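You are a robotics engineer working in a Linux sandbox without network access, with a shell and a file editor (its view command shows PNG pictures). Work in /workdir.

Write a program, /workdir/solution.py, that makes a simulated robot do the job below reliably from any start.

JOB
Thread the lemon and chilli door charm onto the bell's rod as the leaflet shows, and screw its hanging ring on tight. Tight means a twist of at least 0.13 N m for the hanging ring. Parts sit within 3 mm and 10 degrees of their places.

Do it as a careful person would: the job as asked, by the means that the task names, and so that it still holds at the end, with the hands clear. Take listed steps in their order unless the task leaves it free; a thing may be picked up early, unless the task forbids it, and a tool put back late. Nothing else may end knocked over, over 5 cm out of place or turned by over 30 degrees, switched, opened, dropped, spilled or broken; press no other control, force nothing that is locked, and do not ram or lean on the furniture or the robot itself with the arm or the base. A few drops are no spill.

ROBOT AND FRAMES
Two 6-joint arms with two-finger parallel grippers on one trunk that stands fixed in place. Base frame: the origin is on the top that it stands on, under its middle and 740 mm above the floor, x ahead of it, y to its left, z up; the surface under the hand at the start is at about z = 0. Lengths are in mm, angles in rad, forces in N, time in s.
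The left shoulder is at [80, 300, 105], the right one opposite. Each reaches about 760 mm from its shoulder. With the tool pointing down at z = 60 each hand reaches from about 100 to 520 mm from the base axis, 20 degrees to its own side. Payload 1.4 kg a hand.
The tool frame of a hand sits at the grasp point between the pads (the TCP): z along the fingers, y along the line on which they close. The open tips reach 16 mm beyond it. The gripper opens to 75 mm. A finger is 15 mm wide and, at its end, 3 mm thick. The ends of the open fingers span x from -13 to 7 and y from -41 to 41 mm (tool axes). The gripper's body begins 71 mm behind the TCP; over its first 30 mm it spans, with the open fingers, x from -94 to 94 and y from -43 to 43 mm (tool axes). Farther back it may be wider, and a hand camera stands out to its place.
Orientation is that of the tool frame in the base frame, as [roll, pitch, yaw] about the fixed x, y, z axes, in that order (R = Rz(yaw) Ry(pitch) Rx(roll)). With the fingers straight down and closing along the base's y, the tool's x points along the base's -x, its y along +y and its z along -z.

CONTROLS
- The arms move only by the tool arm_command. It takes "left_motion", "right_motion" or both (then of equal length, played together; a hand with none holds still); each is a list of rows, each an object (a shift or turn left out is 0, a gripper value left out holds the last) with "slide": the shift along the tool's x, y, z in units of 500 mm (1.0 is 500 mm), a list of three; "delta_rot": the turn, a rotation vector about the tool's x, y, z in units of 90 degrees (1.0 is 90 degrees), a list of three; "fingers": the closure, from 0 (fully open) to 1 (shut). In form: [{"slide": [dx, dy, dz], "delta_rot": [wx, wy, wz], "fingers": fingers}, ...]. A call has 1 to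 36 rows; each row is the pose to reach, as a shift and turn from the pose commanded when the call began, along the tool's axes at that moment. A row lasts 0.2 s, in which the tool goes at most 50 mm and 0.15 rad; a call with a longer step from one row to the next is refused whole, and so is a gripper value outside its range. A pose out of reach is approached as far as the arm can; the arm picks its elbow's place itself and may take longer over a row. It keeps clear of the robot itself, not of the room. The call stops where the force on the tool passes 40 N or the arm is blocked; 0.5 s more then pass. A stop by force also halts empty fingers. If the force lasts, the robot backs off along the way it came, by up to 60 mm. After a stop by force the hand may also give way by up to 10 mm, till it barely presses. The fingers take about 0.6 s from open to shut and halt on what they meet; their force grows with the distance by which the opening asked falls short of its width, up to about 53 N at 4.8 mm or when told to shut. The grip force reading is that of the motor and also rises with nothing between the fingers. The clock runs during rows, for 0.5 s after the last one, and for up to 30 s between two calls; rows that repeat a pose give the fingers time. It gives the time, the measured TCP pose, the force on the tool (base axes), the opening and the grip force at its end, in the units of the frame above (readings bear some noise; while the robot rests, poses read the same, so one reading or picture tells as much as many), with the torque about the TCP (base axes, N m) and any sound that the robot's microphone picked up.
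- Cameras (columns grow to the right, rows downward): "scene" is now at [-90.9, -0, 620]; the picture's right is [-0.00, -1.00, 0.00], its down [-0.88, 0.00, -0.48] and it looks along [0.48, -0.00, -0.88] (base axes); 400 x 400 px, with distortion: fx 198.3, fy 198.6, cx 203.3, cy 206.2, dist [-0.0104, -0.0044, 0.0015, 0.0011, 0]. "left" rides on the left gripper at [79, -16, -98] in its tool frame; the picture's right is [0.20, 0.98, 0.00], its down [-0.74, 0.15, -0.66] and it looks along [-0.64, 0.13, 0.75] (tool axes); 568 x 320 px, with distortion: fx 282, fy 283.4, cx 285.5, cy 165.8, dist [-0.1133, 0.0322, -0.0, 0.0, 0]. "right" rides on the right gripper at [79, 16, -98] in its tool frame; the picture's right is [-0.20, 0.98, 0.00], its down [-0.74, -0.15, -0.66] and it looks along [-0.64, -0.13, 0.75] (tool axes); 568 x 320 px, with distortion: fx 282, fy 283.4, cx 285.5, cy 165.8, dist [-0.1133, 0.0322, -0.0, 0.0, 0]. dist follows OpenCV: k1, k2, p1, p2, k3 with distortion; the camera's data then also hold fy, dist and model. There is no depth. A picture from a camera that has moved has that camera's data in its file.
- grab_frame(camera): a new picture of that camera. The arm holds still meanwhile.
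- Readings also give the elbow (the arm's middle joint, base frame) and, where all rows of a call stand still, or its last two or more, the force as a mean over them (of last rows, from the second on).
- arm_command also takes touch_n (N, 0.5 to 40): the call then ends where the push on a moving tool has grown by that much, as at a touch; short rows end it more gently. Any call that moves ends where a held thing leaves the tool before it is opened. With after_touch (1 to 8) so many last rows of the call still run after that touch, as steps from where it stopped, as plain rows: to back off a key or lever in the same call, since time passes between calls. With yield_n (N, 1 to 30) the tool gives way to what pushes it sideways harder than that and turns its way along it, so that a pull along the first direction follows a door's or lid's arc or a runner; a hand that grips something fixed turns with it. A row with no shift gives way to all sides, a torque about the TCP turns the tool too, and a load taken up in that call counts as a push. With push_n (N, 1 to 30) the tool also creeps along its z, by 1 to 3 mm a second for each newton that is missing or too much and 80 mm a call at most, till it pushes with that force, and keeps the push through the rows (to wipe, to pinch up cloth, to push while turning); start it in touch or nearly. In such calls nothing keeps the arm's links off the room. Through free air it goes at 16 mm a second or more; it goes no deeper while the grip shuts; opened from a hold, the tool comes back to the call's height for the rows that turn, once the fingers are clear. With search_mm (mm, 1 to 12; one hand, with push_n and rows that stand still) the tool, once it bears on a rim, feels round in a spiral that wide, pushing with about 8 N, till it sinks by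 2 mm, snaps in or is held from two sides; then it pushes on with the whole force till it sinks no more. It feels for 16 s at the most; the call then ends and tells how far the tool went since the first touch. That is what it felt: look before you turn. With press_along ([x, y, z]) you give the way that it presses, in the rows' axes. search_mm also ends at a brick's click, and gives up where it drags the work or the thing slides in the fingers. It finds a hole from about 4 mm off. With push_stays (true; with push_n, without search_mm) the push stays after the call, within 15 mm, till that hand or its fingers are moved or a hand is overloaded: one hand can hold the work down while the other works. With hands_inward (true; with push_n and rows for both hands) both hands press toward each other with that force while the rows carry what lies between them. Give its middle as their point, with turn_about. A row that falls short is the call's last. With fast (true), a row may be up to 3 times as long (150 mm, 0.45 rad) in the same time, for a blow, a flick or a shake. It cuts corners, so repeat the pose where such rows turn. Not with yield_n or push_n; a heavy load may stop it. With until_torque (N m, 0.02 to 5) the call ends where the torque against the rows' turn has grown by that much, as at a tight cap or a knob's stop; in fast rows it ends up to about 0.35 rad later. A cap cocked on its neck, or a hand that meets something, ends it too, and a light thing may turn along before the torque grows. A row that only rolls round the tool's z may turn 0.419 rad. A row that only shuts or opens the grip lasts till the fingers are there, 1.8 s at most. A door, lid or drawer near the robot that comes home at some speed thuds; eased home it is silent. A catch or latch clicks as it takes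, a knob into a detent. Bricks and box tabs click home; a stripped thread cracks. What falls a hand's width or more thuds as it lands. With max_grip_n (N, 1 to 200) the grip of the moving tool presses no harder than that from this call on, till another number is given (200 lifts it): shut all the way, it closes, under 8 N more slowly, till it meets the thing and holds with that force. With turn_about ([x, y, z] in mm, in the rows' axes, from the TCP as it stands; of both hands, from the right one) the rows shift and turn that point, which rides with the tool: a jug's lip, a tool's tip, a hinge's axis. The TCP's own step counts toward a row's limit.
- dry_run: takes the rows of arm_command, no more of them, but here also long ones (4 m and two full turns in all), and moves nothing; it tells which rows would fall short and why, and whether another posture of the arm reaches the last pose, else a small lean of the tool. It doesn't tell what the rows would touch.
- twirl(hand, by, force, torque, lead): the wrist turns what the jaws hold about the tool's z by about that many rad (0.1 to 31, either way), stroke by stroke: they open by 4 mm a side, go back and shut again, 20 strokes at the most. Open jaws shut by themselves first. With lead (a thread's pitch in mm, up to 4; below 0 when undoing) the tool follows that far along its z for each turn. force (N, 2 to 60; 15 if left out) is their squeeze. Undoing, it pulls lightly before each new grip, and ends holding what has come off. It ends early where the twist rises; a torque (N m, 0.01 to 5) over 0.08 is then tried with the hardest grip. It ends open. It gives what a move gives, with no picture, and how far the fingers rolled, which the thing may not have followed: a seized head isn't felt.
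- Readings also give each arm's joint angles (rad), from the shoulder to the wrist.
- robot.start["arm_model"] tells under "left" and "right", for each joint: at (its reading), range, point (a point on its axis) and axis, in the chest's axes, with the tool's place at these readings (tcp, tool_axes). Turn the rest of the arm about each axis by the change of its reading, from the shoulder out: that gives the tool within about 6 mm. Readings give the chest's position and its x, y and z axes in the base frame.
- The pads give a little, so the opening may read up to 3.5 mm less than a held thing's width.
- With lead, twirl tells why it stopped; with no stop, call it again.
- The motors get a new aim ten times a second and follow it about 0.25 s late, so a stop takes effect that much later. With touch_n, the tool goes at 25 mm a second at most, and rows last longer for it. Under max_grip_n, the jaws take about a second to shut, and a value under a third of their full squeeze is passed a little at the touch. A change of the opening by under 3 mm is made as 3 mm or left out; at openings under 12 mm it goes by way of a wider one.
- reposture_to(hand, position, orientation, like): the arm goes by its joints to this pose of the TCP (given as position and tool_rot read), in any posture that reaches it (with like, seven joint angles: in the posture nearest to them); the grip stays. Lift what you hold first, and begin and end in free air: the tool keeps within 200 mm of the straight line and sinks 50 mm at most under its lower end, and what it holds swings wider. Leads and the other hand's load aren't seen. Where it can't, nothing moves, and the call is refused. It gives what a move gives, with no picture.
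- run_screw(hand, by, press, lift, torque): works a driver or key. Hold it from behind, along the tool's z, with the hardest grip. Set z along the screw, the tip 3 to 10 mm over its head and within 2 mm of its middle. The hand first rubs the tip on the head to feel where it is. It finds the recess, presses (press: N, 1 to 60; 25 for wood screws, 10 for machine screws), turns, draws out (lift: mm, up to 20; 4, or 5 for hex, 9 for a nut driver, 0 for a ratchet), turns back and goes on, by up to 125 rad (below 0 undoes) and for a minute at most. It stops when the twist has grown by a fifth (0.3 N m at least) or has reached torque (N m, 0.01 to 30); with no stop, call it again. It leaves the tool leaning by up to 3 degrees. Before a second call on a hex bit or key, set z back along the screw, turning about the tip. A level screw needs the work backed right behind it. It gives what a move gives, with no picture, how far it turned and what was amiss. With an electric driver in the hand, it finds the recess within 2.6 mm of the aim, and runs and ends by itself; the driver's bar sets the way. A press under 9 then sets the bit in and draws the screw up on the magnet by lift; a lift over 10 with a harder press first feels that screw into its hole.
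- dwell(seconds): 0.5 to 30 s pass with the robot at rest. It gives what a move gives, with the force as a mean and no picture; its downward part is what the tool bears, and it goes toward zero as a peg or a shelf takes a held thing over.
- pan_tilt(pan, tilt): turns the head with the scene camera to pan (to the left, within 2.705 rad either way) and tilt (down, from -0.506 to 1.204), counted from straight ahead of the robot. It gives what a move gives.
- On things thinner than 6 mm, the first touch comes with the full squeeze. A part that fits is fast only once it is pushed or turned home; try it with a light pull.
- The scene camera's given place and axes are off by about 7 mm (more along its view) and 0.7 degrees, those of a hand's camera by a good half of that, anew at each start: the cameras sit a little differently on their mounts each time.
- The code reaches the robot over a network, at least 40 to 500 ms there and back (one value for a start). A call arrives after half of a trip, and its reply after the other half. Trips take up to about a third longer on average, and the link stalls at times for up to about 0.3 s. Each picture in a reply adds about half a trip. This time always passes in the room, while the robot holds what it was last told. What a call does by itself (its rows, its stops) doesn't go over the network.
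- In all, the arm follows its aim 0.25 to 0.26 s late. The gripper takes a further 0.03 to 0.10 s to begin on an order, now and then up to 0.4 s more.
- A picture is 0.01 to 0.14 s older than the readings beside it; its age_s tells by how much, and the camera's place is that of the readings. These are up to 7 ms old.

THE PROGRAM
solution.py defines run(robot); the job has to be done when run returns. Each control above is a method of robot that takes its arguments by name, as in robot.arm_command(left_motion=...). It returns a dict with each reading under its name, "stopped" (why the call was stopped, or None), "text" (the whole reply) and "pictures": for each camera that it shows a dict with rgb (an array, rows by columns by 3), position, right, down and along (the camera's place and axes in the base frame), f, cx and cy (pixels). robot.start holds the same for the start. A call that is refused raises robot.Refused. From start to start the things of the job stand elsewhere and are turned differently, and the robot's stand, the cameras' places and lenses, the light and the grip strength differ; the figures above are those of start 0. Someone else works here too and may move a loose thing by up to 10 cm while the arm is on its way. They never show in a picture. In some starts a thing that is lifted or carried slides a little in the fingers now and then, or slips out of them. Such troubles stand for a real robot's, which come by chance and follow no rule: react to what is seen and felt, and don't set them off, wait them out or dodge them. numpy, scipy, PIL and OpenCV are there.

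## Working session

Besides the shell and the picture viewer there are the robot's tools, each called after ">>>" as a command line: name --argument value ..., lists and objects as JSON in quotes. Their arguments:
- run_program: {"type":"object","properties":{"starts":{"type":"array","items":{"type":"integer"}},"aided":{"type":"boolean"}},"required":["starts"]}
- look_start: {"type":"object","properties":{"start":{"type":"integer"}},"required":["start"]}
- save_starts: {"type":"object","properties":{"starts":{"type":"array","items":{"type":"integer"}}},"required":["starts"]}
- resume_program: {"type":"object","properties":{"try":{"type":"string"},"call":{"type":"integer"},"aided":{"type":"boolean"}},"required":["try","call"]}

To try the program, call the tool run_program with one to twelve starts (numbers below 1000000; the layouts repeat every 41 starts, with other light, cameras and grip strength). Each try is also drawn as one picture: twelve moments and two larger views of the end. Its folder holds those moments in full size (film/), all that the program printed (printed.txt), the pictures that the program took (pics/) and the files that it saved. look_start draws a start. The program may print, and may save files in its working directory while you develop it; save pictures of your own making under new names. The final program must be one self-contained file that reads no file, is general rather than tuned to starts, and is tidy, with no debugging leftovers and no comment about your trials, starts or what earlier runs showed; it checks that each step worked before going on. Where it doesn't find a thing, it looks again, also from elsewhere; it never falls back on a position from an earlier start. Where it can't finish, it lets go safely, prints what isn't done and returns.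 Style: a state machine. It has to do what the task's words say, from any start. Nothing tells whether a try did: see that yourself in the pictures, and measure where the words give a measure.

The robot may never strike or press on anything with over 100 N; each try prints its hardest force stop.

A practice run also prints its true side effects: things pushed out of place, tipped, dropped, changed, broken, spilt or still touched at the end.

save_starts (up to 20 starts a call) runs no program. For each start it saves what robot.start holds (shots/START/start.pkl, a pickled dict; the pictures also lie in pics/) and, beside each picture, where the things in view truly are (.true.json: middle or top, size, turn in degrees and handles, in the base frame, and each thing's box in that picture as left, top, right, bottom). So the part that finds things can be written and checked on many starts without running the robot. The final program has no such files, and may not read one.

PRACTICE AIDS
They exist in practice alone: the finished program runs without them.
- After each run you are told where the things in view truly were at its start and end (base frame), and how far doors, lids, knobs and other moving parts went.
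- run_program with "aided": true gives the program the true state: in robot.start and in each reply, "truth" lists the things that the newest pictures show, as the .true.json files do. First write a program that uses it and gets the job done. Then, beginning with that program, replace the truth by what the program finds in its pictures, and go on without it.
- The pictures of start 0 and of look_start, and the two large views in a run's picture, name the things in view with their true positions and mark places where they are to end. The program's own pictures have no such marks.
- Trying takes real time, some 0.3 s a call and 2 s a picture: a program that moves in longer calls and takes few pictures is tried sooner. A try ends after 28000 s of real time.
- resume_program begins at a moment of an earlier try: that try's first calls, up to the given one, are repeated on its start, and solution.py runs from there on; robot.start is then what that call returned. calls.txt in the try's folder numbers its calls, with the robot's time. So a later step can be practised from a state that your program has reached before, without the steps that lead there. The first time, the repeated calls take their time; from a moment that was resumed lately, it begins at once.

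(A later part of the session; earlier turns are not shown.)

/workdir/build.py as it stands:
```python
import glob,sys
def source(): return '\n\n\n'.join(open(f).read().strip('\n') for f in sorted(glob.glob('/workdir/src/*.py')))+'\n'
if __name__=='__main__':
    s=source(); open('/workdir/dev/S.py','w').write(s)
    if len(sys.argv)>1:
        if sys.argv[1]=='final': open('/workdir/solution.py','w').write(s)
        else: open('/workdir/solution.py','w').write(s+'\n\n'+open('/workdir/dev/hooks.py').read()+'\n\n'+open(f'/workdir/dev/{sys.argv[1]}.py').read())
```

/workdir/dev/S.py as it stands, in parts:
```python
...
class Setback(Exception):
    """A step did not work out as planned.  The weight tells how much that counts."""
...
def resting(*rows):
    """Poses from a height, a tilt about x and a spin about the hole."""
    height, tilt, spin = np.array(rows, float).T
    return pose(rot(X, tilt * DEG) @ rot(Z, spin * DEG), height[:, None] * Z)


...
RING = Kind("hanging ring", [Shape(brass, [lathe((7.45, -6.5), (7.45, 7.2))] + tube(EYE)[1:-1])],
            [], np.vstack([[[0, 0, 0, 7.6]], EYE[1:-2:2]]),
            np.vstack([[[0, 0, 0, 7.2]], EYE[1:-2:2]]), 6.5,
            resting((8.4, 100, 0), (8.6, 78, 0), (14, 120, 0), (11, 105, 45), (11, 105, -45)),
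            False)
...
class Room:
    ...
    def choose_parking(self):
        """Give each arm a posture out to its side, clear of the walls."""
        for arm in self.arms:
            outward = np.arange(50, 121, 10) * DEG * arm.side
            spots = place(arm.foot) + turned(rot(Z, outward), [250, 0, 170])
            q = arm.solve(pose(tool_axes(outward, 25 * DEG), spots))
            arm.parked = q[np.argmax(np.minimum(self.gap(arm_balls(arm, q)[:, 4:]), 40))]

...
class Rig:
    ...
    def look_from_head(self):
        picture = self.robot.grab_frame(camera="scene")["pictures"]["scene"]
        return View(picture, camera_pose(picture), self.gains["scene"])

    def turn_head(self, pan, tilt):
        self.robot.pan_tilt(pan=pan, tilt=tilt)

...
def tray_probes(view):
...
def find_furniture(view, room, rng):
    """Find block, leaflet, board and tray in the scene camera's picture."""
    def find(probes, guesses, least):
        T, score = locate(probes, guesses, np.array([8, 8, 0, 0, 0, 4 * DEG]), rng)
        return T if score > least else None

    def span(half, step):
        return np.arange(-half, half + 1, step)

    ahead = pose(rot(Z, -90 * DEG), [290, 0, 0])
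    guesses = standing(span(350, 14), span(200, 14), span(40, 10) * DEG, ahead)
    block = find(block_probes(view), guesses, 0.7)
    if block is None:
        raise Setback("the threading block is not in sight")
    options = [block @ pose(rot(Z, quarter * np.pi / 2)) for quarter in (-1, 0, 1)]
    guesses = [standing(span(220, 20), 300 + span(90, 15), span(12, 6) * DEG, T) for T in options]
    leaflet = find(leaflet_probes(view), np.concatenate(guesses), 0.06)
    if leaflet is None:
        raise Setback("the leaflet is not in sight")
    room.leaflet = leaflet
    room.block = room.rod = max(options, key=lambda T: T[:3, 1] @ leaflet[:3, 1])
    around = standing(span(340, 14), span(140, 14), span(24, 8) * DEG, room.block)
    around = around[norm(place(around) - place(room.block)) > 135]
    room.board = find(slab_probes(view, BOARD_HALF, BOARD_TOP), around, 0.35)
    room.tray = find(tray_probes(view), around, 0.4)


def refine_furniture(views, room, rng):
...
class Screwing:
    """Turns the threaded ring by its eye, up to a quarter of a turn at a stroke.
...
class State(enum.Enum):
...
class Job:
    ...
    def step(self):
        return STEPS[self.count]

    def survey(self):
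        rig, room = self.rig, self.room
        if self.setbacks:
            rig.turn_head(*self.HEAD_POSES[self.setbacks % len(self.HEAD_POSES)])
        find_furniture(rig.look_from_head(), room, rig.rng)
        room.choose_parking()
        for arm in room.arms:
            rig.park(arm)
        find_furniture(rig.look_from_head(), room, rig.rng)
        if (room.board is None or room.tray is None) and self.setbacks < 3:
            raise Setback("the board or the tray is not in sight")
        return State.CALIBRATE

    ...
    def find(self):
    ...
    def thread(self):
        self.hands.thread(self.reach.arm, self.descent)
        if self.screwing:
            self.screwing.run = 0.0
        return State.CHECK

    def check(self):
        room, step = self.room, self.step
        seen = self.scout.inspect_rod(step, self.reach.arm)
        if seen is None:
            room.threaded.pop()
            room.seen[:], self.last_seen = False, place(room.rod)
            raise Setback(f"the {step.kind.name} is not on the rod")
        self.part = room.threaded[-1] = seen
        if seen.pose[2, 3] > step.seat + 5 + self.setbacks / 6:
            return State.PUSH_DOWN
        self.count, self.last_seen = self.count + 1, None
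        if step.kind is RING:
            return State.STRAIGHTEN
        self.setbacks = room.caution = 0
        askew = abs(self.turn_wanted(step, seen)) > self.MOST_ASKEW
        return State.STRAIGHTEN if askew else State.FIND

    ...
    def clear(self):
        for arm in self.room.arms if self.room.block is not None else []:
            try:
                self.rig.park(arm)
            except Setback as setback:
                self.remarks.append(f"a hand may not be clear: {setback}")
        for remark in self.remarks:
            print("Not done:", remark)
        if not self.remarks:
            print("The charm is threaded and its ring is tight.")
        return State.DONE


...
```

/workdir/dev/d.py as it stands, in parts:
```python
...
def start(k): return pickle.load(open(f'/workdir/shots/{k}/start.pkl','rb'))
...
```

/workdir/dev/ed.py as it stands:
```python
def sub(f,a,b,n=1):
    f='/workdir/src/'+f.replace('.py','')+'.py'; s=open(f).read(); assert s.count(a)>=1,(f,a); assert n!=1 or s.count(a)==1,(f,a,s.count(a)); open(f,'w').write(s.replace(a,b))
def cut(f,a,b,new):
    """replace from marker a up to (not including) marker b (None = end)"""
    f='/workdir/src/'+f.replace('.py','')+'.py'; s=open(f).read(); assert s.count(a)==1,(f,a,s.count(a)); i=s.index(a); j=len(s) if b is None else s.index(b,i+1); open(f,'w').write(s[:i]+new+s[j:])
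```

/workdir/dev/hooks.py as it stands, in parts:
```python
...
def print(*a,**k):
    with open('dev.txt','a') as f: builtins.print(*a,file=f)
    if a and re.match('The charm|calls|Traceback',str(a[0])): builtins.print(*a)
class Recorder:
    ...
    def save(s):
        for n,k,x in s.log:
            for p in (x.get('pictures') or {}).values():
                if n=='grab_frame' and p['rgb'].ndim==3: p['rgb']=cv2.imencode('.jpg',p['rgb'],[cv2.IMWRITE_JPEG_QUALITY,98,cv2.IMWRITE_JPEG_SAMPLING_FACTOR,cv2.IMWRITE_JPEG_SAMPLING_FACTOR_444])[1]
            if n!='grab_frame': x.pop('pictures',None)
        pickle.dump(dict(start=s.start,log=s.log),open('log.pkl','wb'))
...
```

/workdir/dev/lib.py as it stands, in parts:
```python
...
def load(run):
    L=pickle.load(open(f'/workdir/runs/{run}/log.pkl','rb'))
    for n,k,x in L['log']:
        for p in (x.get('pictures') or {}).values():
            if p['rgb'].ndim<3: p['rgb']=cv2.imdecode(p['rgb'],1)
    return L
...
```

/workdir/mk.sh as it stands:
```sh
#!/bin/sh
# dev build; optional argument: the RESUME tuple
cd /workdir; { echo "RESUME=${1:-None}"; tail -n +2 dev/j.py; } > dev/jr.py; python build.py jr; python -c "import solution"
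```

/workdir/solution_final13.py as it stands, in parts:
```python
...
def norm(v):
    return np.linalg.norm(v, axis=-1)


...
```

View /workdir/dev/v534.png

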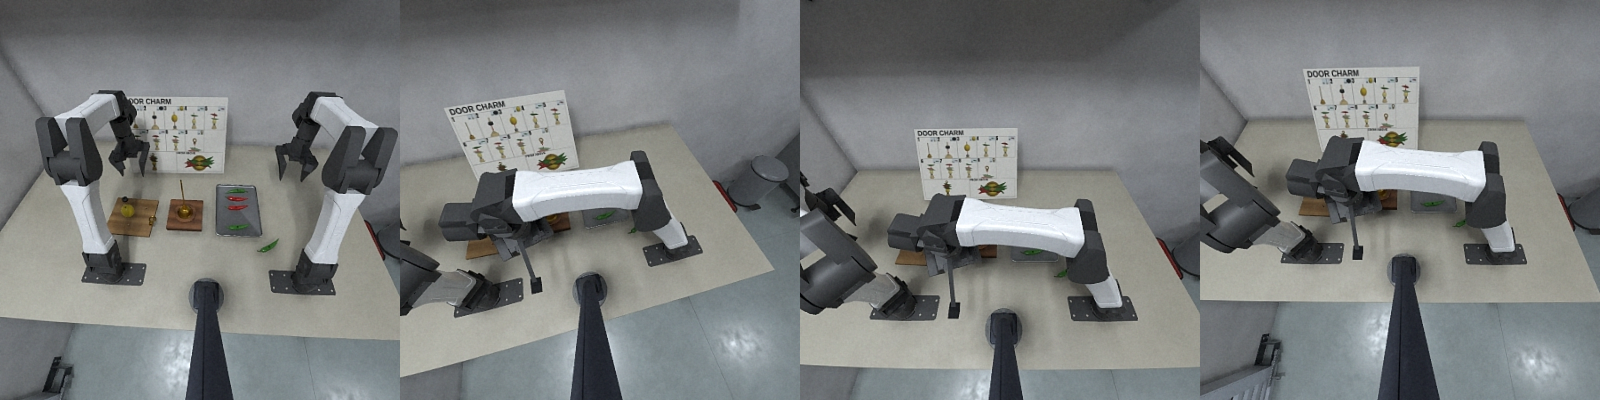

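```bash
cd /workdir/dev && cat > e61.py <<'E'
from ed import *
sub('90_job','''    def survey(self):
        rig, room = self.rig, self.room
        if self.setbacks:
            rig.turn_head(*self.HEAD_POSES[self.setbacks % len(self.HEAD_POSES)])
        find_furniture(rig.look_from_head(), room, rig.rng)
        room.choose_parking()
        for arm in room.arms:
''','''    def survey(self):
        """A first look tells where the arms may go; the second is taken with them out of the way."""
        rig, room = self.rig, self.room
        if self.setbacks:
            rig.turn_head(*self.HEAD_POSES[self.setbacks % len(self.HEAD_POSES)])
        if room.block is None:
            find_furniture(rig.look_from_head(), room, rig.rng)
        for arm in room.arms:
'''.replace('the second is taken with them out of the way','for the second they are out of the way'))
sub('70_survey','''    room.tray = find(tray_probes(view), around, 0.4)
''','''    room.tray = find(tray_probes(view), around, 0.4)
    room.choose_parking()
''')
E
python e61.py; cat > x.py <<'E'
_rig=job.rig; _R=_rig.robot
_lem=[tuple(t['centre'][:2]) for t in _R.start.get('truth',[]) if t['name']=='lemon board']
if not any(l in((273.,294.),(322.,263.)) for l in _lem):
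    _g=np.random.default_rng(int(abs(_R.start['left_position'][2]*1000+_R.start['right_position'][0]*10)))
    def _play(arm,q,shake=0.0,_f=_rig.play,_g=_g,_rig=_rig,_R=_R,_job=job,**o):
        q=np.atleast_2d(q)
        if len(q)>2 and _g.random()<(0.05 if _job.planner is None else 0.03):
            import sys
            fr=[sys._getframe(i).f_code.co_name for i in range(1,5)]
            _f(arm,q[:_g.integers(1,len(q))],0.0,**o); _rig.stop='INJECTED'; arm.aim=arm.read
            print('   INJECT',len(_R.log),fr); return False
        return _f(arm,q,shake,**o)
    _rig.play=_play
E
cd .. && ./mk.sh && cat src/88_ring.py | sed -n 1,138p
```

```text
# ------------------------------------------------------------------------------ screwing

class Screwing:
    """Turns the threaded ring by its eye, up to a quarter of a turn at a stroke.

    The bell stands loose in the block.  Once the ring is seated, the whole charm turns with it,
    unless the bell is pressed down hard enough to hold against the twist.
    """

    TILT, OPENING, SWEEP = 50 * DEG, 45.0, 45 * DEG
    PAD = np.array([0, 0, 7.0])       # deep enough for the eye's rim not to roll off the fingers
    LIGHT_N, HARDEST_GRIP_N = 2.5, 200

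    def __init__(self, rig):
        self.rig, self.room = rig, rig.room
        self.arm, self.middle = self.best_stand()
        self.azimuth = None           # the hand's, while it is at the ring
        self.idle_twist = []          # what the arm's friction alone makes the twist read
        self.run = 0.0                # how far the ring has been screwed on

    @property
    def ring(self):
        return self.room.threaded[-1]

    @property
    def chilli(self):
        return self.room.threaded[-2]

    def eye(self):
        return mapped(self.ring.pose, EYE_MIDDLE)

    def tools(self, azimuth):
        R = tool_axes(azimuth, self.TILT)
        return pose(R, self.eye() - turned(R, self.PAD))

    def commands(self, arm, azimuth, push):
        return arm.pushing(arm.solve(self.tools(azimuth)), self.eye(), np.multiply.outer(push, -Z))

    def best_stand(self):
        """The arm, and the azimuth round which its strokes have the most room."""
        options = []
        for arm, aside in itertools.product(self.room.arms, np.arange(-20, 21, 10) * DEG):
            middle = heading(self.eye() - arm.point[0]) + aside
            azimuth = middle + np.linspace(-1.15, 1.15, 7) * self.SWEEP
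            q = arm.solve(self.tools(azimuth))
            if self.room.spare(arm, q, self.OPENING, [self.ring]).min() > 0:
                pressing = self.commands(arm, azimuth, np.full(7, 16.0))
                merit = ease(arm, q).min() + ease(arm, pressing, -1).min() - abs(aside)
                options.append((merit, arm, middle))
        merit, arm, middle = max(options, key=lambda option: option[0], default=(-np.inf, 0, 0))
        if not np.isfinite(merit):
            raise Setback("neither hand has room to turn the ring")
        return arm, middle

    def go_to(self, azimuth, shake=0.0):
        """Bring the open fingers round the ring's eye, from the given side."""
        rig, arm = self.rig, self.arm
        if not arm.way_out:
            rig.park(self.room.other(arm))
            rig.set_opening(arm, self.OPENING)
            rig.travel(arm, arm.solve(self.stand_off(azimuth)), shake=0)
            self.azimuth = azimuth
        count = int(abs(azimuth - self.azimuth) / (7.5 * DEG)) + 2
        arm.way_out = [self.stand_off(azimuth)]
        way = self.tools(np.linspace(self.azimuth, azimuth, count))
        if not rig.glide(arm, *way, mm=10, rad=0.14, shake=shake):
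            raise Setback(f"the {arm.name} hand was stopped on its way to the ring")
        self.azimuth = azimuth

    def stand_off(self, azimuth):
        return shifted(self.tools(azimuth) @ pose(p=-25 * Z), 20 * Z)

    def grip_azimuth(self, way=-1):
        """From where the fingers meet the eye squarely, for a stroke in the given way (+ or -)."""
        ideal = self.middle - way * (self.SWEEP - 38 * DEG)
        return ideal + wrap(4 * (heading(self.ring.pose[:3, 0]) - ideal)) / 4

    def lies_for_tightening(self):
        """Whether the next stroke is a long one, with the fingers on the eye's faces."""
        azimuth = self.grip_azimuth()
        return (abs(np.cos(heading(self.ring.pose[:3, 0]) - azimuth)) > 0.7
                and azimuth > self.middle + 25 * DEG)

    def sight(self):
        """Measure ring and top chilli from three sides; returns how far the charm has turned."""
        room, views = self.room, []
        before = room.yaw_of(self.chilli.pose)
        for aside in (-self.SWEEP, 0, self.SWEEP):
            self.go_to(self.middle + aside)
            views.append(self.rig.look(self.arm))
        for part, count in ((self.ring, 18), (self.chilli, 36)):
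            seen = find_on_rod(views, room, part.kind, [part.pose[2, 3]],
                               np.arange(count) * 10 * DEG)
            if seen.score < (0.5 if part is self.ring else 0.3):
                raise Setback(f"the {part.kind.name} does not show at the rod's top")
            if part is self.ring:
                room.move_block(shifted(room.block, place(seen.pose - room.rod) * [1, 1, 0]))
            part.pose = seen.pose
            for view in views:
                view.hide(part.kind.shapes, part.pose)
        turn = wrap(room.yaw_of(self.chilli.pose) - before)
        for part in room.threaded[:-2]:
            part.pose = about(place(room.rod), rot(Z, turn)) @ part.pose
        return turn

    def gap_below(self):
        """The gap between the ring's foot and the top chilli."""
        return (self.ring.pose - self.chilli.pose)[2, 3] - RING.half - self.chilli.kind.half

    def sweep(self, azimuth, pushes):
        """Turn the gripping hand to an azimuth while its push goes from one force to another."""
        count = int(max(abs(azimuth - self.azimuth) / (5 * DEG), np.ptp(pushes) / 2)) + 1
        way, push = (np.linspace(a, b, count + 1)[1:] for a, b in ((self.azimuth, azimuth), pushes))
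        if not self.rig.play(self.arm, self.commands(self.arm, way, push)):
            raise Setback(f"the stroke was stopped: {self.rig.stop}")
        self.azimuth, self.arm.way_out = azimuth, [self.stand_off(azimuth)]

    def stroke(self, angle, push=LIGHT_N):
        """Grip the eye, press and turn it by an angle or as far as the arm goes.

        Returns the twist as it read at the end of the turn, and how far the charm turned along.
        """
        rig, arm, way = self.rig, self.arm, np.sign(angle)
        start = self.grip_azimuth(way)
        angle = way * min(abs(angle), self.SWEEP + way * (self.middle - start))
        self.go_to(start, shake=0.9)
        rig.grip(arm, self.HARDEST_GRIP_N)
        try:
            if arm.width < 2:
                raise Setback("the fingers did not close on the ring")
            self.sweep(start, (0, push))
            self.sweep(start + angle, (push, push))
            twist = (arm.torque + np.cross(place(arm.tool()) - self.eye(), arm.force) / 1000)[2]
            self.sweep(start + angle, (push, 0))
        finally:
            rig.set_opening(arm, self.OPENING)
        self.run -= angle
        return twist, self.sight()
```

>>> run_program --starts '[534,537,431,433,436,440,447,454]' --aided true

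```text
start 534: the program ran to its end; ended at 1702 s after 677 calls; force stops 0; side effects: none; picture: runs/060_start534/film.png
truly, at the start (base frame, mm): coal bead middle [340.0, 339.0, 18.0], turned -5.0 degrees; resin lemon middle [277.0, 304.0, 35.0], turned 74.0 degrees; resin chilli middle [242.0, -108.0, 11.0], turned -84.0 degrees; resin chilli middle [371.0, -109.0, 11.0], turned -95.0 degrees; resin chilli middle [173.0, -214.0, 7.0], turned -61.0 degrees; resin chilli middle [328.0, -109.0, 11.0], turned -86.0 degrees; resin chilli middle [410.0, -111.0, 11.0], turned 94.0 degrees; hanging ring middle [252.0, 211.0, 16.0], turned 88.0 degrees; lemon board middle [273.0, 294.0, 12.0], turned -92.0 degrees; chilli tray middle [326.0, -110.0, 6.0], turned -90.0 degrees; charm leaflet middle [604.0, 154.0, 133.0], turned -88.0 degrees; bell rod middle [286.0, 90.0, 114.0], turned -90.0 degrees; threading block middle [286.0, 90.0, 14.0], turned -90.0 degrees
truly, at the end (base frame, mm): resin lemon middle [286.0, 89.0, 101.0], turned -34.0 degrees; resin chilli middle [287.0, 85.0, 189.0], turned -101.0 degrees; resin chilli middle [285.0, 93.0, 147.0], turned 81.0 degrees; resin chilli middle [288.0, 86.0, 133.0], turned -89.0 degrees; resin chilli middle [284.0, 92.0, 175.0], turned 95.0 degrees; resin chilli middle [289.0, 86.0, 161.0], turned -75.0 degrees; hanging ring middle [286.0, 89.0, 217.0], turned -86.0 degrees; lemon board middle [273.0, 294.0, 12.0], turned -92.0 degrees; chilli tray middle [326.0, -110.0, 6.0], turned -90.0 degrees; bell rod middle [286.0, 89.0, 114.0], turned -87.0 degrees; threading block middle [286.0, 90.0, 14.0], turned -90.0 degrees
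The charm is threaded and its ring is tight.
calls 677 t 1702.2 real 1707 cpu 60

start 537: the program ran to its end; ended at 1449 s after 672 calls; force stops 0; side effects: none; picture: runs/060_start537/film.png
truly, at the start (base frame, mm): coal bead middle [374.0, 258.0, 18.0], turned -134.0 degrees; resin lemon middle [244.0, 307.0, 35.0], turned 73.0 degrees; resin chilli middle [242.0, -158.0, 11.0], turned -84.0 degrees; resin chilli middle [371.0, -159.0, 11.0], turned -95.0 degrees; resin chilli middle [281.0, -161.0, 11.0], turned 86.0 degrees; resin chilli middle [328.0, -159.0, 11.0], turned -86.0 degrees; resin chilli middle [410.0, -161.0, 11.0], turned 94.0 degrees; hanging ring middle [241.0, 229.0, 9.0], turned -169.0 degrees; lemon board middle [322.0, 263.0, 12.0], turned -73.0 degrees; chilli tray middle [326.0, -160.0, 6.0], turned -90.0 degrees; charm leaflet middle [564.0, 99.0, 133.0], turned -90.0 degrees; bell rod middle [286.0, 40.0, 114.0], turned -90.0 degrees; threading block middle [286.0, 40.0, 14.0], turned -90.0 degrees
truly, at the end (base frame, mm): resin lemon middle [286.0, 41.0, 101.0], turned -15.0 degrees; resin chilli middle [288.0, 37.0, 133.0], turned -91.0 degrees; resin chilli middle [284.0, 45.0, 175.0], turned 94.0 degrees; resin chilli middle [289.0, 38.0, 161.0], turned -77.0 degrees; resin chilli middle [285.0, 45.0, 147.0], turned 79.0 degrees; resin chilli middle [288.0, 37.0, 189.0], turned -101.0 degrees; hanging ring middle [286.0, 41.0, 217.0], turned 119.0 degrees; lemon board middle [323.0, 263.0, 12.0], turned -73.0 degrees; chilli tray middle [326.0, -160.0, 6.0], turned -90.0 degrees
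The charm is threaded and its ring is tight.
calls 672 t 1449.3 real 1534 cpu 65

start 431: the program ran to its end; ended at 1857 s after 858 calls; force stops 0; side effects: none; picture: runs/060_start431/film.png
truly, at the start (base frame, mm): coal bead middle [214.0, 297.0, 18.0], turned 132.0 degrees; resin lemon middle [309.0, 271.0, 35.0], turned -67.0 degrees; resin chilli middle [118.0, -148.0, 7.0], turned 88.0 degrees; resin chilli middle [321.0, -159.0, 11.0], turned -95.0 degrees; resin chilli middle [231.0, -161.0, 11.0], turned 86.0 degrees; resin chilli middle [278.0, -159.0, 11.0], turned -86.0 degrees; resin chilli middle [360.0, -161.0, 11.0], turned 94.0 degrees; hanging ring middle [157.0, 260.0, 12.0], turned -51.0 degrees; lemon board middle [250.0, 244.0, 12.0], turned -85.0 degrees; chilli tray middle [276.0, -160.0, 6.0], turned -90.0 degrees; charm leaflet middle [546.0, 102.0, 133.0], turned -92.0 degrees; bell rod middle [236.0, 40.0, 114.0], turned -90.0 degrees; threading block middle [236.0, 40.0, 14.0], turned -90.0 degrees
truly, at the end (base frame, mm): coal bead middle [236.0, 40.0, 68.0], turned -4.0 degrees; resin lemon middle [235.0, 39.0, 101.0], turned -171.0 degrees; resin chilli middle [236.0, 36.0, 189.0], turned -102.0 degrees; resin chilli middle [234.0, 44.0, 147.0], turned 76.0 degrees; resin chilli middle [238.0, 36.0, 161.0], turned -79.0 degrees; resin chilli middle [233.0, 43.0, 175.0], turned 92.0 degrees; resin chilli middle [237.0, 36.0, 133.0], turned -93.0 degrees; hanging ring middle [235.0, 40.0, 217.0], turned -80.0 degrees; lemon board middle [250.0, 244.0, 12.0], turned -85.0 degrees; chilli tray middle [276.0, -160.0, 6.0], turned -90.0 degrees
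The charm is threaded and its ring is tight.
calls 858 t 1857.2 real 1786 cpu 113

start 433: the program ran to its end; ended at 2611 s after 1139 calls; force stops 0; side effects: none; picture: runs/060_start433/film.png
truly, at the start (base frame, mm): coal bead middle [291.0, 230.0, 11.0], turned 178.0 degrees; resin lemon middle [281.0, 325.0, 35.0], turned 134.0 degrees; resin chilli middle [173.0, -44.0, 7.0], turned 104.0 degrees; resin chilli middle [371.0, -59.0, 11.0], turned -95.0 degrees; resin chilli middle [281.0, -61.0, 11.0], turned 86.0 degrees; resin chilli middle [328.0, -59.0, 11.0], turned -86.0 degrees; resin chilli middle [410.0, -61.0, 11.0], turned 94.0 degrees; hanging ring middle [210.0, 268.0, 9.0], turned 22.0 degrees; lemon board middle [296.0, 340.0, 12.0], turned -90.0 degrees; charm leaflet middle [576.0, 204.0, 133.0], turned -94.0 degrees; bell rod middle [286.0, 140.0, 114.0], turned -90.0 degrees; threading block middle [286.0, 140.0, 14.0], turned -90.0 degrees; chilli tray middle [326.0, -60.0, 6.0], turned -90.0 degrees
truly, at the end (base frame, mm): resin lemon middle [288.0, 140.0, 101.0], turned 61.0 degrees; resin chilli middle [290.0, 137.0, 161.0], turned -77.0 degrees; resin chilli middle [285.0, 144.0, 175.0], turned 97.0 degrees; resin chilli middle [289.0, 137.0, 133.0], turned -90.0 degrees; resin chilli middle [286.0, 144.0, 147.0], turned 79.0 degrees; resin chilli middle [288.0, 136.0, 189.0], turned -101.0 degrees; hanging ring middle [287.0, 140.0, 217.0], turned -43.0 degrees; lemon board middle [296.0, 340.0, 12.0], turned -90.0 degrees; bell rod middle [287.0, 140.0, 114.0], turned -89.0 degrees; threading block middle [286.0, 140.0, 14.0], turned -90.0 degrees
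solution.py:2859: RuntimeWarning: invalid value encountered in arcsin
  def azt(T): return f"az{wrap(heading(T[:3,1])-np.pi/2)/DEG:.0f} t{np.arctan2(-T[2,0],-T[2,2])/DEG:.0f} r{np.arcsin(T[2,1])/DEG:.0f}"
calls 1139 t 2610.7 real 2387 cpu 127

start 436: the program ran to its end; ended at 2746 s after 976 calls; force stops 0; side effects: none; picture: runs/060_start436/film.png
truly, at the start (base frame, mm): coal bead middle [272.0, 322.0, 18.0], turned -150.0 degrees; resin lemon middle [360.0, 298.0, 35.0], turned -95.0 degrees; resin chilli middle [167.0, -175.0, 7.0], turned 100.0 degrees; resin chilli middle [371.0, -159.0, 11.0], turned -95.0 degrees; resin chilli middle [281.0, -161.0, 11.0], turned 86.0 degrees; resin chilli middle [328.0, -159.0, 11.0], turned -86.0 degrees; resin chilli middle [410.0, -161.0, 11.0], turned 94.0 degrees; hanging ring middle [371.0, 208.0, 14.0], turned 75.0 degrees; lemon board middle [295.0, 259.0, 12.0], turned -91.0 degrees; chilli tray middle [326.0, -160.0, 6.0], turned -90.0 degrees; bell rod middle [286.0, 40.0, 114.0], turned -90.0 degrees; threading block middle [286.0, 40.0, 14.0], turned -90.0 degrees; charm leaflet middle [572.0, 41.0, 133.0], turned -92.0 degrees
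truly, at the end (base frame, mm): resin lemon middle [286.0, 40.0, 101.0], turned -70.0 degrees; resin chilli middle [289.0, 37.0, 161.0], turned -78.0 degrees; resin chilli middle [285.0, 44.0, 175.0], turned 92.0 degrees; resin chilli middle [289.0, 37.0, 133.0], turned -84.0 degrees; resin chilli middle [286.0, 44.0, 147.0], turned 77.0 degrees; resin chilli middle [288.0, 36.0, 189.0], turned -101.0 degrees; hanging ring middle [287.0, 40.0, 217.0], turned -47.0 degrees; lemon board middle [295.0, 259.0, 12.0], turned -91.0 degrees; chilli tray middle [326.0, -160.0, 6.0], turned -90.0 degrees
calls 976 t 2745.9 real 2483 cpu 120

start 440: the program ran to its end; ended at 1621 s after 598 calls; force stops 0; side effects: none; picture: runs/060_start440/film.png
truly, at the start (base frame, mm): coal bead middle [377.0, 173.0, 18.0], turned 165.0 degrees; resin lemon middle [306.0, 187.0, 35.0], turned 10.0 degrees; resin chilli middle [265.0, -225.0, 11.0], turned 70.0 degrees; resin chilli middle [371.0, -209.0, 11.0], turned -95.0 degrees; resin chilli middle [166.0, -184.0, 7.0], turned 120.0 degrees; resin chilli middle [328.0, -209.0, 11.0], turned -86.0 degrees; resin chilli middle [410.0, -211.0, 11.0], turned 94.0 degrees; hanging ring middle [261.0, 113.0, 11.0], turned 138.0 degrees; chilli tray middle [326.0, -210.0, 6.0], turned -90.0 degrees; lemon board middle [287.0, 213.0, 12.0], turned -76.0 degrees; charm leaflet middle [586.0, -72.0, 133.0], turned -95.0 degrees; bell rod middle [286.0, -10.0, 114.0], turned -90.0 degrees; threading block middle [286.0, -10.0, 14.0], turned -90.0 degrees
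truly, at the end (base frame, mm): coal bead middle [285.0, -11.0, 68.0], turned -157.0 degrees; resin lemon middle [285.0, -10.0, 101.0], turned -70.0 degrees; resin chilli middle [289.0, -13.0, 161.0], turned -76.0 degrees; resin chilli middle [284.0, -7.0, 175.0], turned 95.0 degrees; resin chilli middle [288.0, -14.0, 189.0], turned -99.0 degrees; resin chilli middle [285.0, -6.0, 147.0], turned 79.0 degrees; resin chilli middle [288.0, -13.0, 133.0], turned -92.0 degrees; hanging ring middle [258.0, 128.0, 32.0], turned 147.0 degrees; lemon board middle [287.0, 213.0, 12.0], turned -76.0 degrees; chilli tray middle [326.0, -210.0, 6.0], turned -90.0 degrees
calls 598 t 1620.5 real 1195 cpu 95

start 447: the program ran to its end; ended at 2430 s after 983 calls; force stops 0; side effects: none; picture: runs/060_start447/film.png
truly, at the start (base frame, mm): coal bead middle [387.0, 91.0, 10.0], turned 177.0 degrees; resin lemon middle [299.0, 128.0, 35.0], turned -94.0 degrees; resin chilli middle [165.0, -212.0, 7.0], turned 103.0 degrees; resin chilli middle [371.0, -209.0, 11.0], turned -95.0 degrees; resin chilli middle [246.0, -228.0, 11.0], turned -73.0 degrees; resin chilli middle [328.0, -209.0, 11.0], turned -86.0 degrees; resin chilli middle [410.0, -211.0, 11.0], turned 94.0 degrees; hanging ring middle [309.0, 267.0, 16.0], turned -4.0 degrees; chilli tray middle [326.0, -210.0, 6.0], turned -90.0 degrees; lemon board middle [305.0, 193.0, 12.0], turned -74.0 degrees; charm leaflet middle [591.0, -49.0, 133.0], turned -94.0 degrees; bell rod middle [286.0, -10.0, 114.0], turned -90.0 degrees; threading block middle [286.0, -10.0, 14.0], turned -90.0 degrees
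truly, at the end (base frame, mm): resin lemon middle [287.0, -10.0, 101.0], turned -52.0 degrees; resin chilli middle [290.0, -13.0, 161.0], turned -74.0 degrees; resin chilli middle [285.0, -6.0, 175.0], turned 96.0 degrees; resin chilli middle [288.0, -14.0, 189.0], turned -100.0 degrees; resin chilli middle [286.0, -6.0, 147.0], turned 81.0 degrees; resin chilli middle [289.0, -13.0, 133.0], turned -88.0 degrees; hanging ring middle [287.0, -10.0, 217.0], turned -32.0 degrees; chilli tray middle [326.0, -210.0, 6.0], turned -90.0 degrees; lemon board middle [305.0, 193.0, 12.0], turned -74.0 degrees
calls 983 t 2430.2 real 2224 cpu 105

start 454: the program ran to its end; ended at 2643 s after 1054 calls; force stops 0; side effects: none; picture: runs/060_start454/film.png
truly, at the start (base frame, mm): coal bead middle [32.0, 125.0, 18.0], turned 58.0 degrees; resin lemon middle [158.0, 153.0, 35.0], turned 145.0 degrees; resin chilli middle [306.0, -270.0, 7.0], turned -52.0 degrees; resin chilli middle [445.0, -133.0, 11.0], turned -50.0 degrees; resin chilli middle [384.0, -198.0, 11.0], turned 131.0 degrees; resin chilli middle [415.0, -163.0, 11.0], turned -41.0 degrees; resin chilli middle [475.0, -107.0, 11.0], turned 139.0 degrees; hanging ring middle [122.0, 43.0, 16.0], turned -15.0 degrees; chilli tray middle [414.0, -165.0, 6.0], turned -45.0 degrees; charm leaflet middle [508.0, 118.0, 133.0], turned -40.0 degrees; bell rod middle [245.0, -52.0, 114.0], turned -45.0 degrees; threading block middle [245.0, -52.0, 14.0], turned -45.0 degrees; lemon board middle [110.0, 96.0, 12.0], turned -45.0 degrees
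truly, at the end (base frame, mm): coal bead middle [244.0, -53.0, 68.0], turned 2.0 degrees; resin lemon middle [245.0, -52.0, 101.0], turned 63.0 degrees; resin chilli middle [249.0, -53.0, 161.0], turned -29.0 degrees; resin chilli middle [240.0, -52.0, 175.0], turned 141.0 degrees; resin chilli middle [248.0, -55.0, 133.0], turned -46.0 degrees; resin chilli middle [241.0, -52.0, 147.0], turned 131.0 degrees; resin chilli middle [248.0, -55.0, 189.0], turned -56.0 degrees; hanging ring middle [244.0, -53.0, 217.0], turned -42.0 degrees; chilli tray middle [414.0, -165.0, 6.0], turned -45.0 degrees
calls 1054 t 2642.4 real 2321 cpu 127
```

```bash
cd /workdir && grep -n 'FAILED\|^[A-Z_]*:' runs/060_start534/dev.txt runs/060_start537/dev.txt | cut -c1-200; for s in 433 436 440 447 454; do echo "== $s injections $(grep -c '  INJECT' runs/060_start$s/dev.txt)"; awk '/find.*hangi/{f=1} f' runs/060_start$s/dev.txt | grep '^[A-Z_]*:\|^Not' | cut -c1-75 | uniq -c | tail -13; done
```

```text
runs/060_start534/dev.txt:2:   91 #29 calibrate FAILED r w75.0 F[-0.5 -1.8 -0.6] q[1.5  0.56 0.96 1.38 1.95 1.13] 
runs/060_start534/dev.txt:3:CALIBRATE: the right arm was stopped: right hand out of reach, approached as far as the arm can
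runs/060_start537/dev.txt:75:  883 #339 pick FAILED 
runs/060_start537/dev.txt:76:PICK: the fingers did not close on the hanging ring
== 433 injections 19
      3 RUN_DOWN: the left hand was stopped on its way to the ring
      1 STRAIGHTEN: the left hand was stopped on its way to the chilli
      1 TIGHTEN: the left hand was stopped on its way to the ring
      1 STRAIGHTEN: the left arm was stopped: INJECTED
      1 STRAIGHTEN: the right arm was stopped: INJECTED
      2 STRAIGHTEN: the left arm was stopped: INJECTED
      1 STRAIGHTEN: the right arm was stopped: INJECTED
      1 CHECK: the right arm was stopped: INJECTED
      1 SQUARE_UP: the left hand was stopped on its way to the ring
      1 RECOVER: the left arm was stopped: INJECTED
      1 Not done: the chillies may not all be turned as the leaflet shows
== 436 injections 12
      1 CHECK: the left arm was stopped: INJECTED
      1 RUN_DOWN: the right hand was stopped on its way to the ring
      1 RUN_DOWN: the right arm was stopped: INJECTED
      2 RUN_DOWN: the right hand was stopped on its way to the ring
      1 TIGHTEN: the right hand was stopped on its way to the ring
      2 STRAIGHTEN: the left arm was stopped: INJECTED
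      1 Not done: the chillies may not all be turned as the leaflet shows
== 440 injections 7
      1 PICK: the left arm was stopped: INJECTED
      1 LINE_UP: the right arm was stopped: stopped in row 3 (right hand): the held
      3 FIND: the hanging ring could not be measured
      1 FIND: the left arm was stopped: INJECTED
      2 FIND: the hanging ring could not be measured
      1 FIND: the left arm was stopped: INJECTED
     16 FIND: the hanging ring could not be measured
      1 Not done: step 8, the hanging ring, is not on the rod
      1 Not done: the ring is not tight
== 447 injections 7
      1 RUN_DOWN: the left hand was stopped on its way to the ring
      2 STRAIGHTEN: the right arm was stopped: INJECTED
      1 RUN_DOWN: the stroke was stopped: INJECTED
      1 RUN_DOWN: the left hand was stopped on its way to the ring
      3 Not done: the chillies may not all be turned as the leaflet shows
== 454 injections 16
      1 RUN_DOWN: the right hand was stopped on its way to the ring
      1 STRAIGHTEN: the left hand was stopped on its way to the chilli
      3 STRAIGHTEN: the left arm was stopped: INJECTED
      1 RUN_DOWN: the stroke was stopped: INJECTED
      1 RECOVER: the right arm was stopped: INJECTED
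      1 STRAIGHTEN: the left hand was stopped on its way to the chilli
      1 STRAIGHTEN: the left arm was stopped: INJECTED
      1 TIGHTEN: the stroke was stopped: INJECTED
      1 Not done: the chillies may not all be turned as the leaflet shows
```

```bash
cd /workdir && python - <<'E'
from PIL import Image
import glob
fs=sorted(glob.glob('runs/060_start440/pics/*.png'),key=lambda f:int(f.split('/')[-1].split('_')[0]))
W=Image.new('RGB',(568*2,320*2))
for i,f in enumerate(fs[-4:]): W.paste(Image.open(f).convert('RGB'),(568*(i%2),320*(i//2)))
W.save('dev/v440.png')
E
cd dev; python - <<'E'
from w2 import *
L=load('060_start440')
t=[t for n,k,x in L['log'] for t in x.get('truth') or [] if t['name']=='hanging ring'][-1]; print({k:v for k,v in t.items() if k not in('box',)})
E
sed -n '/^def resting_guesses/,/^class Scout/p' ../src/75_parts.py | head -5; grep -n "^def " ../src/75_parts.py; sed -n 183,216p ../src/30_shapes.py
```

```text
{'name': 'hanging ring', 'centre': [258.0, 128.0, 32.0], 'size': [31.0, 15.0, 43.0], 'yaw': 147.0, 'tilt': 0, 'foot_top_z': [10.0, 53.0]}
3:def robot_cover(view, room):
18:def clutter(view, room):
30:def well_seen(view, room, points):
36:def patch_depth(view, kind, free):
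47:def core_match(view, depth, kind, poses):
54:def dark_spot(view, kind, middle):
64:def guesses_at(view, depth, kind, point, floor, rng):
83:def best_fit(kind, guesses, views, shift=(4, 4, 2.5)):
95:def spot_parts(view, room, rng):
119:def colour_shows(view, part):
126:def find_on_rod(views, room, kind, heights, yaws):
145:def levelled(part):
157:def novelty(sight, earlier):
                for a in np.arange(-1, 26) * 15 * DEG])


def resting(*rows):
    """Poses from a height, a tilt about x and a spin about the hole."""
    height, tilt, spin = np.array(rows, float).T
    return pose(rot(X, tilt * DEG) @ rot(Z, spin * DEG), height[:, None] * Z)


def chilli(name, colour):
    pod = [np.clip(piece, [-99, -99, -7], [99, 99, 7]) for piece in tube(POD)]
    balls = np.vstack([POD, STEM, (POD[2:-1] + POD[3:]) / 2])
    balls[:, 3] = np.clip(balls[:, 3], 2, 7.5)
    rests = [(7, 0, 0), (9, -56, 0), (9, -124, 0), (7, 180, 0), (8, 130, 0), (8, 90, 0), (8, 50, 0)]
    return Kind(name, [Shape(colour, pod), Shape(green, tube(STEM))], [], balls,
                POD[[4, 1, 2, 3, 5, 6, 7, 8, 9]], 7.0, resting(*rests), False)


BEAD = Kind("coal bead", [Shape(black, [lathe((6, -8), (11.5, -4), (11.5, 4), (6, 8))])],
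            mouths(pitch_dark, 3.7, 7.2), np.c_[hoop(0 * Z, Z, 4.5, 6), np.full(6, 7.7)],
            np.array([[0, 0, 0, 10.3]]), 8.0,
            resting((8, 0, 0), (10.5, 45, 0), (11.3, 90, 0)), True)
LEMON = Kind("lemon", [Shape(yellow, [lathe(*[(22.65 * np.cos(a) ** 0.85, 25.7 * np.sin(a))
                                              for a in np.linspace(-1.38, 1.38, 17)])])],
             mouths(shade, 3.7, 23.8), balls_along(-3 * Z, 3 * Z, 22.5, 2),
             np.array([[0, 0, 0, 22.6]]), 25.0,
             resting((25, 0, 0), (24, 50, 0), (22.4, 90, 0)), True)
CHILLIES = GREEN, RED = chilli("green chilli", green), chilli("red chilli", red)
RING = Kind("hanging ring", [Shape(brass, [lathe((7.45, -6.5), (7.45, 7.2))] + tube(EYE)[1:-1])],
            [], np.vstack([[[0, 0, 0, 7.6]], EYE[1:-2:2]]),
            np.vstack([[[0, 0, 0, 7.2]], EYE[1:-2:2]]), 6.5,
            resting((8.4, 100, 0), (8.6, 78, 0), (14, 120, 0), (11, 105, 45), (11, 105, -45)),
            False)
KINDS = [LEMON, RED, GREEN, RING, BEAD]
```

View /workdir/dev/v440.png

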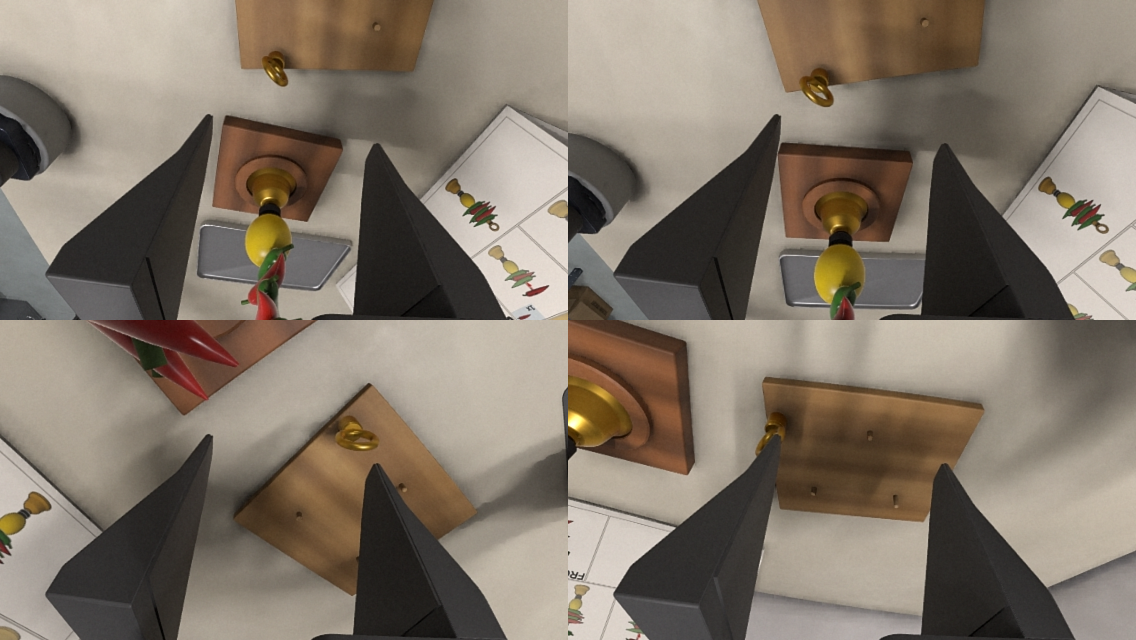

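```bash
cd /workdir/dev && sed -n 64,82p ../src/75_parts.py; cat > e62.py <<'E'
from ed import *
sub('30_shapes','''            resting((8.4, 100, 0), (8.6, 78, 0), (14, 120, 0), (11, 105, 45), (11, 105, -45)),
            False)''','''            resting((8.4, 100, 0), (8.6, 78, 0), (14, 120, 0), (11, 105, 45), (11, 105, -45),
                    (6.5, 0, 0)), False)''')
sub('90_job','''        if self.screwing:
            self.screwing.run = 0.0
''','''        if self.screwing:
            self.screwing.run, self.facing = 0.0, None
''')
sub('90_job','''        if step.kind is RING:
            return State.STRAIGHTEN
''','''        if step.kind is RING:
            return State.STRAIGHTEN if self.facing is None else State.RUN_DOWN
''')
sub('90_job','''        for remark in self.remarks:
''','''        for remark in dict.fromkeys(self.remarks):
''')
E
python e62.py; mv x.py x_inject.py; grep -n 'held thing' -A4 ../runs/060_start440/dev.txt | cut -c1-110 | tail -6; ls ../runs/060_start440 | grep state | sed 's/state_//;s/.pkl//' | sort -n | tail -24 | tr '\n' ' '
```

```text
def guesses_at(view, depth, kind, point, floor, rng):
    """A few likely poses of a part whose fattest place is seen near a point."""
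    rests = rot(Z, np.arange(24) * 15 * DEG)[:, None] @ axes(kind.rests)
    heights = floor + place(kind.rests)[:, 2]
    sight = point - place(view.pose)
    poses = pose(rests, point + sight * ((heights - point[2]) / sight[2])[:, None])
    if kind.round:
        spotted = pose(swing(Z, dark_spot(view, kind, point)), point)
        return [poses[0, 0], spotted, *poses[:12:3, 2], *poses[::6, 1]]
    guesses = []
    for options in poses.transpose(1, 0, 2, 3):
        for size in (1, 1, 0.5, 0.3):
            best = options[np.argsort(-core_match(view, depth, kind, options))[:8]]
            steps = rng.normal(0, size, (50, 8, 6)) * [5, 5, 0, 3 * DEG, 3 * DEG, 8 * DEG]
            options = np.concatenate([best, nudged(best, steps).reshape(-1, 4, 4)])
        guesses.append(options[np.argmax(core_match(view, depth, kind, options))])
    return [T for T in guesses if core_match(view, depth, kind, T) > 0.45]


91:LINE_UP: the right arm was stopped: stopped in row 3 (right hand): the held thing left the tool; the comman
92-  936 #354 recover [2s cpu 0] 
93-  984 #369 find FAILED 
94-FIND: the hanging ring could not be measured
95-  984 #369 recover [0s cpu 0] 
342 369 381 392 402 407 418 423 430 441 454 466 478 487 497 508 521 534 549 559 571 582 588 597 
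```

```bash
cd /workdir && cat > dev/x.py <<'E'
_n=[0]
def _sw(s,az,pushes,_f=Screwing.sweep,_n=_n):
    _f(s,az,pushes)
    if pushes[0]>10 and pushes[1]==0 and not _n[0]:
        _n[0]=1; raise Setback('INJECTED')
Screwing.sweep=_sw
E
./mk.sh "('060_start440',369,369)"
```

```text
(no output)
```

>>> resume_program --try "060_start440" --call 369 --aided true

```text
start 440: the program ran to its end; ended at 1551 s after 334 calls; force stops 0; side effects: none; picture: runs/061_start440/film.png
truly, at the start (base frame, mm): coal bead middle [377.0, 173.0, 18.0], turned 165.0 degrees; resin lemon middle [306.0, 187.0, 35.0], turned 10.0 degrees; resin chilli middle [265.0, -225.0, 11.0], turned 70.0 degrees; resin chilli middle [371.0, -209.0, 11.0], turned -95.0 degrees; resin chilli middle [166.0, -184.0, 7.0], turned 120.0 degrees; resin chilli middle [328.0, -209.0, 11.0], turned -86.0 degrees; resin chilli middle [410.0, -211.0, 11.0], turned 94.0 degrees; hanging ring middle [261.0, 113.0, 11.0], turned 138.0 degrees; chilli tray middle [326.0, -210.0, 6.0], turned -90.0 degrees; lemon board middle [287.0, 213.0, 12.0], turned -76.0 degrees; charm leaflet middle [586.0, -72.0, 133.0], turned -95.0 degrees; bell rod middle [286.0, -10.0, 114.0], turned -90.0 degrees; threading block middle [286.0, -10.0, 14.0], turned -90.0 degrees
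truly, at the end (base frame, mm): resin lemon middle [286.0, -10.0, 101.0], turned -72.0 degrees; resin chilli middle [289.0, -13.0, 161.0], turned -79.0 degrees; resin chilli middle [285.0, -6.0, 175.0], turned 91.0 degrees; resin chilli middle [288.0, -14.0, 189.0], turned -103.0 degrees; resin chilli middle [286.0, -5.0, 147.0], turned 76.0 degrees; resin chilli middle [288.0, -13.0, 133.0], turned -94.0 degrees; hanging ring middle [287.0, -9.0, 217.0], turned 95.0 degrees; lemon board middle [287.0, 213.0, 12.0], turned -76.0 degrees; chilli tray middle [326.0, -210.0, 6.0], turned -90.0 degrees
The charm is threaded and its ring is tight.
calls 334 t 1550.4 real 893 cpu 16
```

```bash
cd /workdir && grep -v '^   ring\|stroke\|stack\|  sight' runs/061_start440/dev.txt | cut -c1-170 | head -40; grep stroke runs/061_start440/dev.txt | tail -9 | cut -c1-70
```

```text
 1004 #376 find [20s cpu 4] hangi [258. 128.  32.] err [-0.1  0.4  0.2] tilt 0/0 yaw 179 0.90 left az-124 t35 r-0 w30+16
 1024 #383 pick [20s cpu 0] 
 1024 #384 check_grasp [0s cpu 0] w 28.4 hangi [274. 154.  92.] err [-0.5  0.6 -0.6] tilt 1/1 yaw -0
 1050 #400 line_up [27s cpu 1] az-61 t35 r-0 depth 17
 1055 #403 thread [4s cpu 0] 
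 1065 #406 check [10s cpu 0] hangi [289. -10. 220.] err [ 2.8  0.3 -1.3] tilt 0/0 yaw 180 0.93 z 205.1 yaw 119.0 rod [286.0, -10.0, 114.0] y-90.0 t0
 1079 #412 straighten [14s cpu 1] 
 1434 #636 run_down [355s cpu 7] 
 1468 #654 tighten FAILED 
TIGHTEN: INJECTED
 1470 #655 recover [2s cpu 0] 
 1474 #657 check [4s cpu 0] hangi [289. -10. 217.] err [1.8 0.2 0.5] tilt 0/0 yaw 180 0.96 z 202.9 yaw 172.9 rod [287.0, -10.0, 114.0] y72.0 t0
 1502 #677 run_down [28s cpu 1] 
 1524 #689 tighten [22s cpu 0] 
 1541 #701 square_up [18s cpu 0] 
The charm is threaded and its ring is tight.
 1550 #703 clear [9s cpu 0] 
calls 334 t 1550.4 real 893 cpu 16
   = stroke [-3.14] twist 0.14 w ['az46', 28.1, 28.1, 28.1] 
   = stroke [-3.14] twist 0.16 w ['az45', 4.5, 4.5, 4.5] 
   = stroke [-3.14] twist 0.24 w ['az45', 28.1, 28.1, 28.1] 
   = stroke [-3.14] twist 0.14 w ['az46', 4.7, 4.7, 4.7] 
   = stroke [-3.14  0.5 ] twist 0.22 w ['az46', 28.1, 28.1, 28.1] 
   = stroke [-3.14 15.  ] twist None w ['az46', 4.7, 4.9, 4.7] 
   = stroke [-3.14] twist 0.17 w ['az47', 28.1, 28.1, 28.1] 
   = stroke [-3.14 15.  ] twist 0.48 w ['az45', 4.7, 4.7, 4.7] 
   = stroke [0.23 0.5 ] twist -0.07 w ['az-44', 4.7, 4.7, 4.7] 
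```

```bash
cd /workdir/dev && rm -f x.py && python - <<'E'
from w2 import *
L=load('060_start537')
F=[(round(max(norm(np.array(x[s+'_wrist_force'])) for s in('left','right')),1),i+1) for i,(n,k,x) in enumerate(L['log']) if n=='arm_command']
print(sorted(F)[::-1][:6]); print([f for f in F if 333<=f[1]<=341])
E
cd .. && python build.py final && diff solution_final13.py solution.py; mkdir -p src_bak14 && cp src/*.py src_bak14/ && cp solution.py solution_final14.py && python -c "import solution"; awk 'length>100' solution.py | wc -l; grep -n 'open(\|pickle\|truth\|INJECT' solution.py
```

```text
[(np.float64(14.5), 625), (np.float64(12.6), 626), (np.float64(10.5), 324), (np.float64(10.0), 481), (np.float64(10.0), 445), (np.float64(10.0), 307)]
[(np.float64(1.6), 333), (np.float64(0.5), 334), (np.float64(1.4), 336), (np.float64(0.7), 337), (np.float64(2.4), 338), (np.float64(1.1), 339), (np.float64(2.1), 340), (np.float64(1.3), 341)]
503,504c503,504
<             resting((8.4, 100, 0), (8.6, 78, 0), (14, 120, 0), (11, 105, 45), (11, 105, -45)),
<             False)
---
>             resting((8.4, 100, 0), (8.6, 78, 0), (14, 120, 0), (11, 105, 45), (11, 105, -45),
>                     (6.5, 0, 0)), False)
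1325a1326
>     room.choose_parking()
2564a2566
>         """A first look tells where the arms may go; for the second they are out of the way."""
2568,2569c2570,2571
<         find_furniture(rig.look_from_head(), room, rig.rng)
<         room.choose_parking()
---
>         if room.block is None:
>             find_furniture(rig.look_from_head(), room, rig.rng)
2673c2675
<             self.screwing.run = 0.0
---
>             self.screwing.run, self.facing = 0.0, None
2688c2690
<             return State.STRAIGHTEN
---
>             return State.STRAIGHTEN if self.facing is None else State.RUN_DOWN
2806c2808
<         for remark in self.remarks:
---
>         for remark in dict.fromkeys(self.remarks):
0
```

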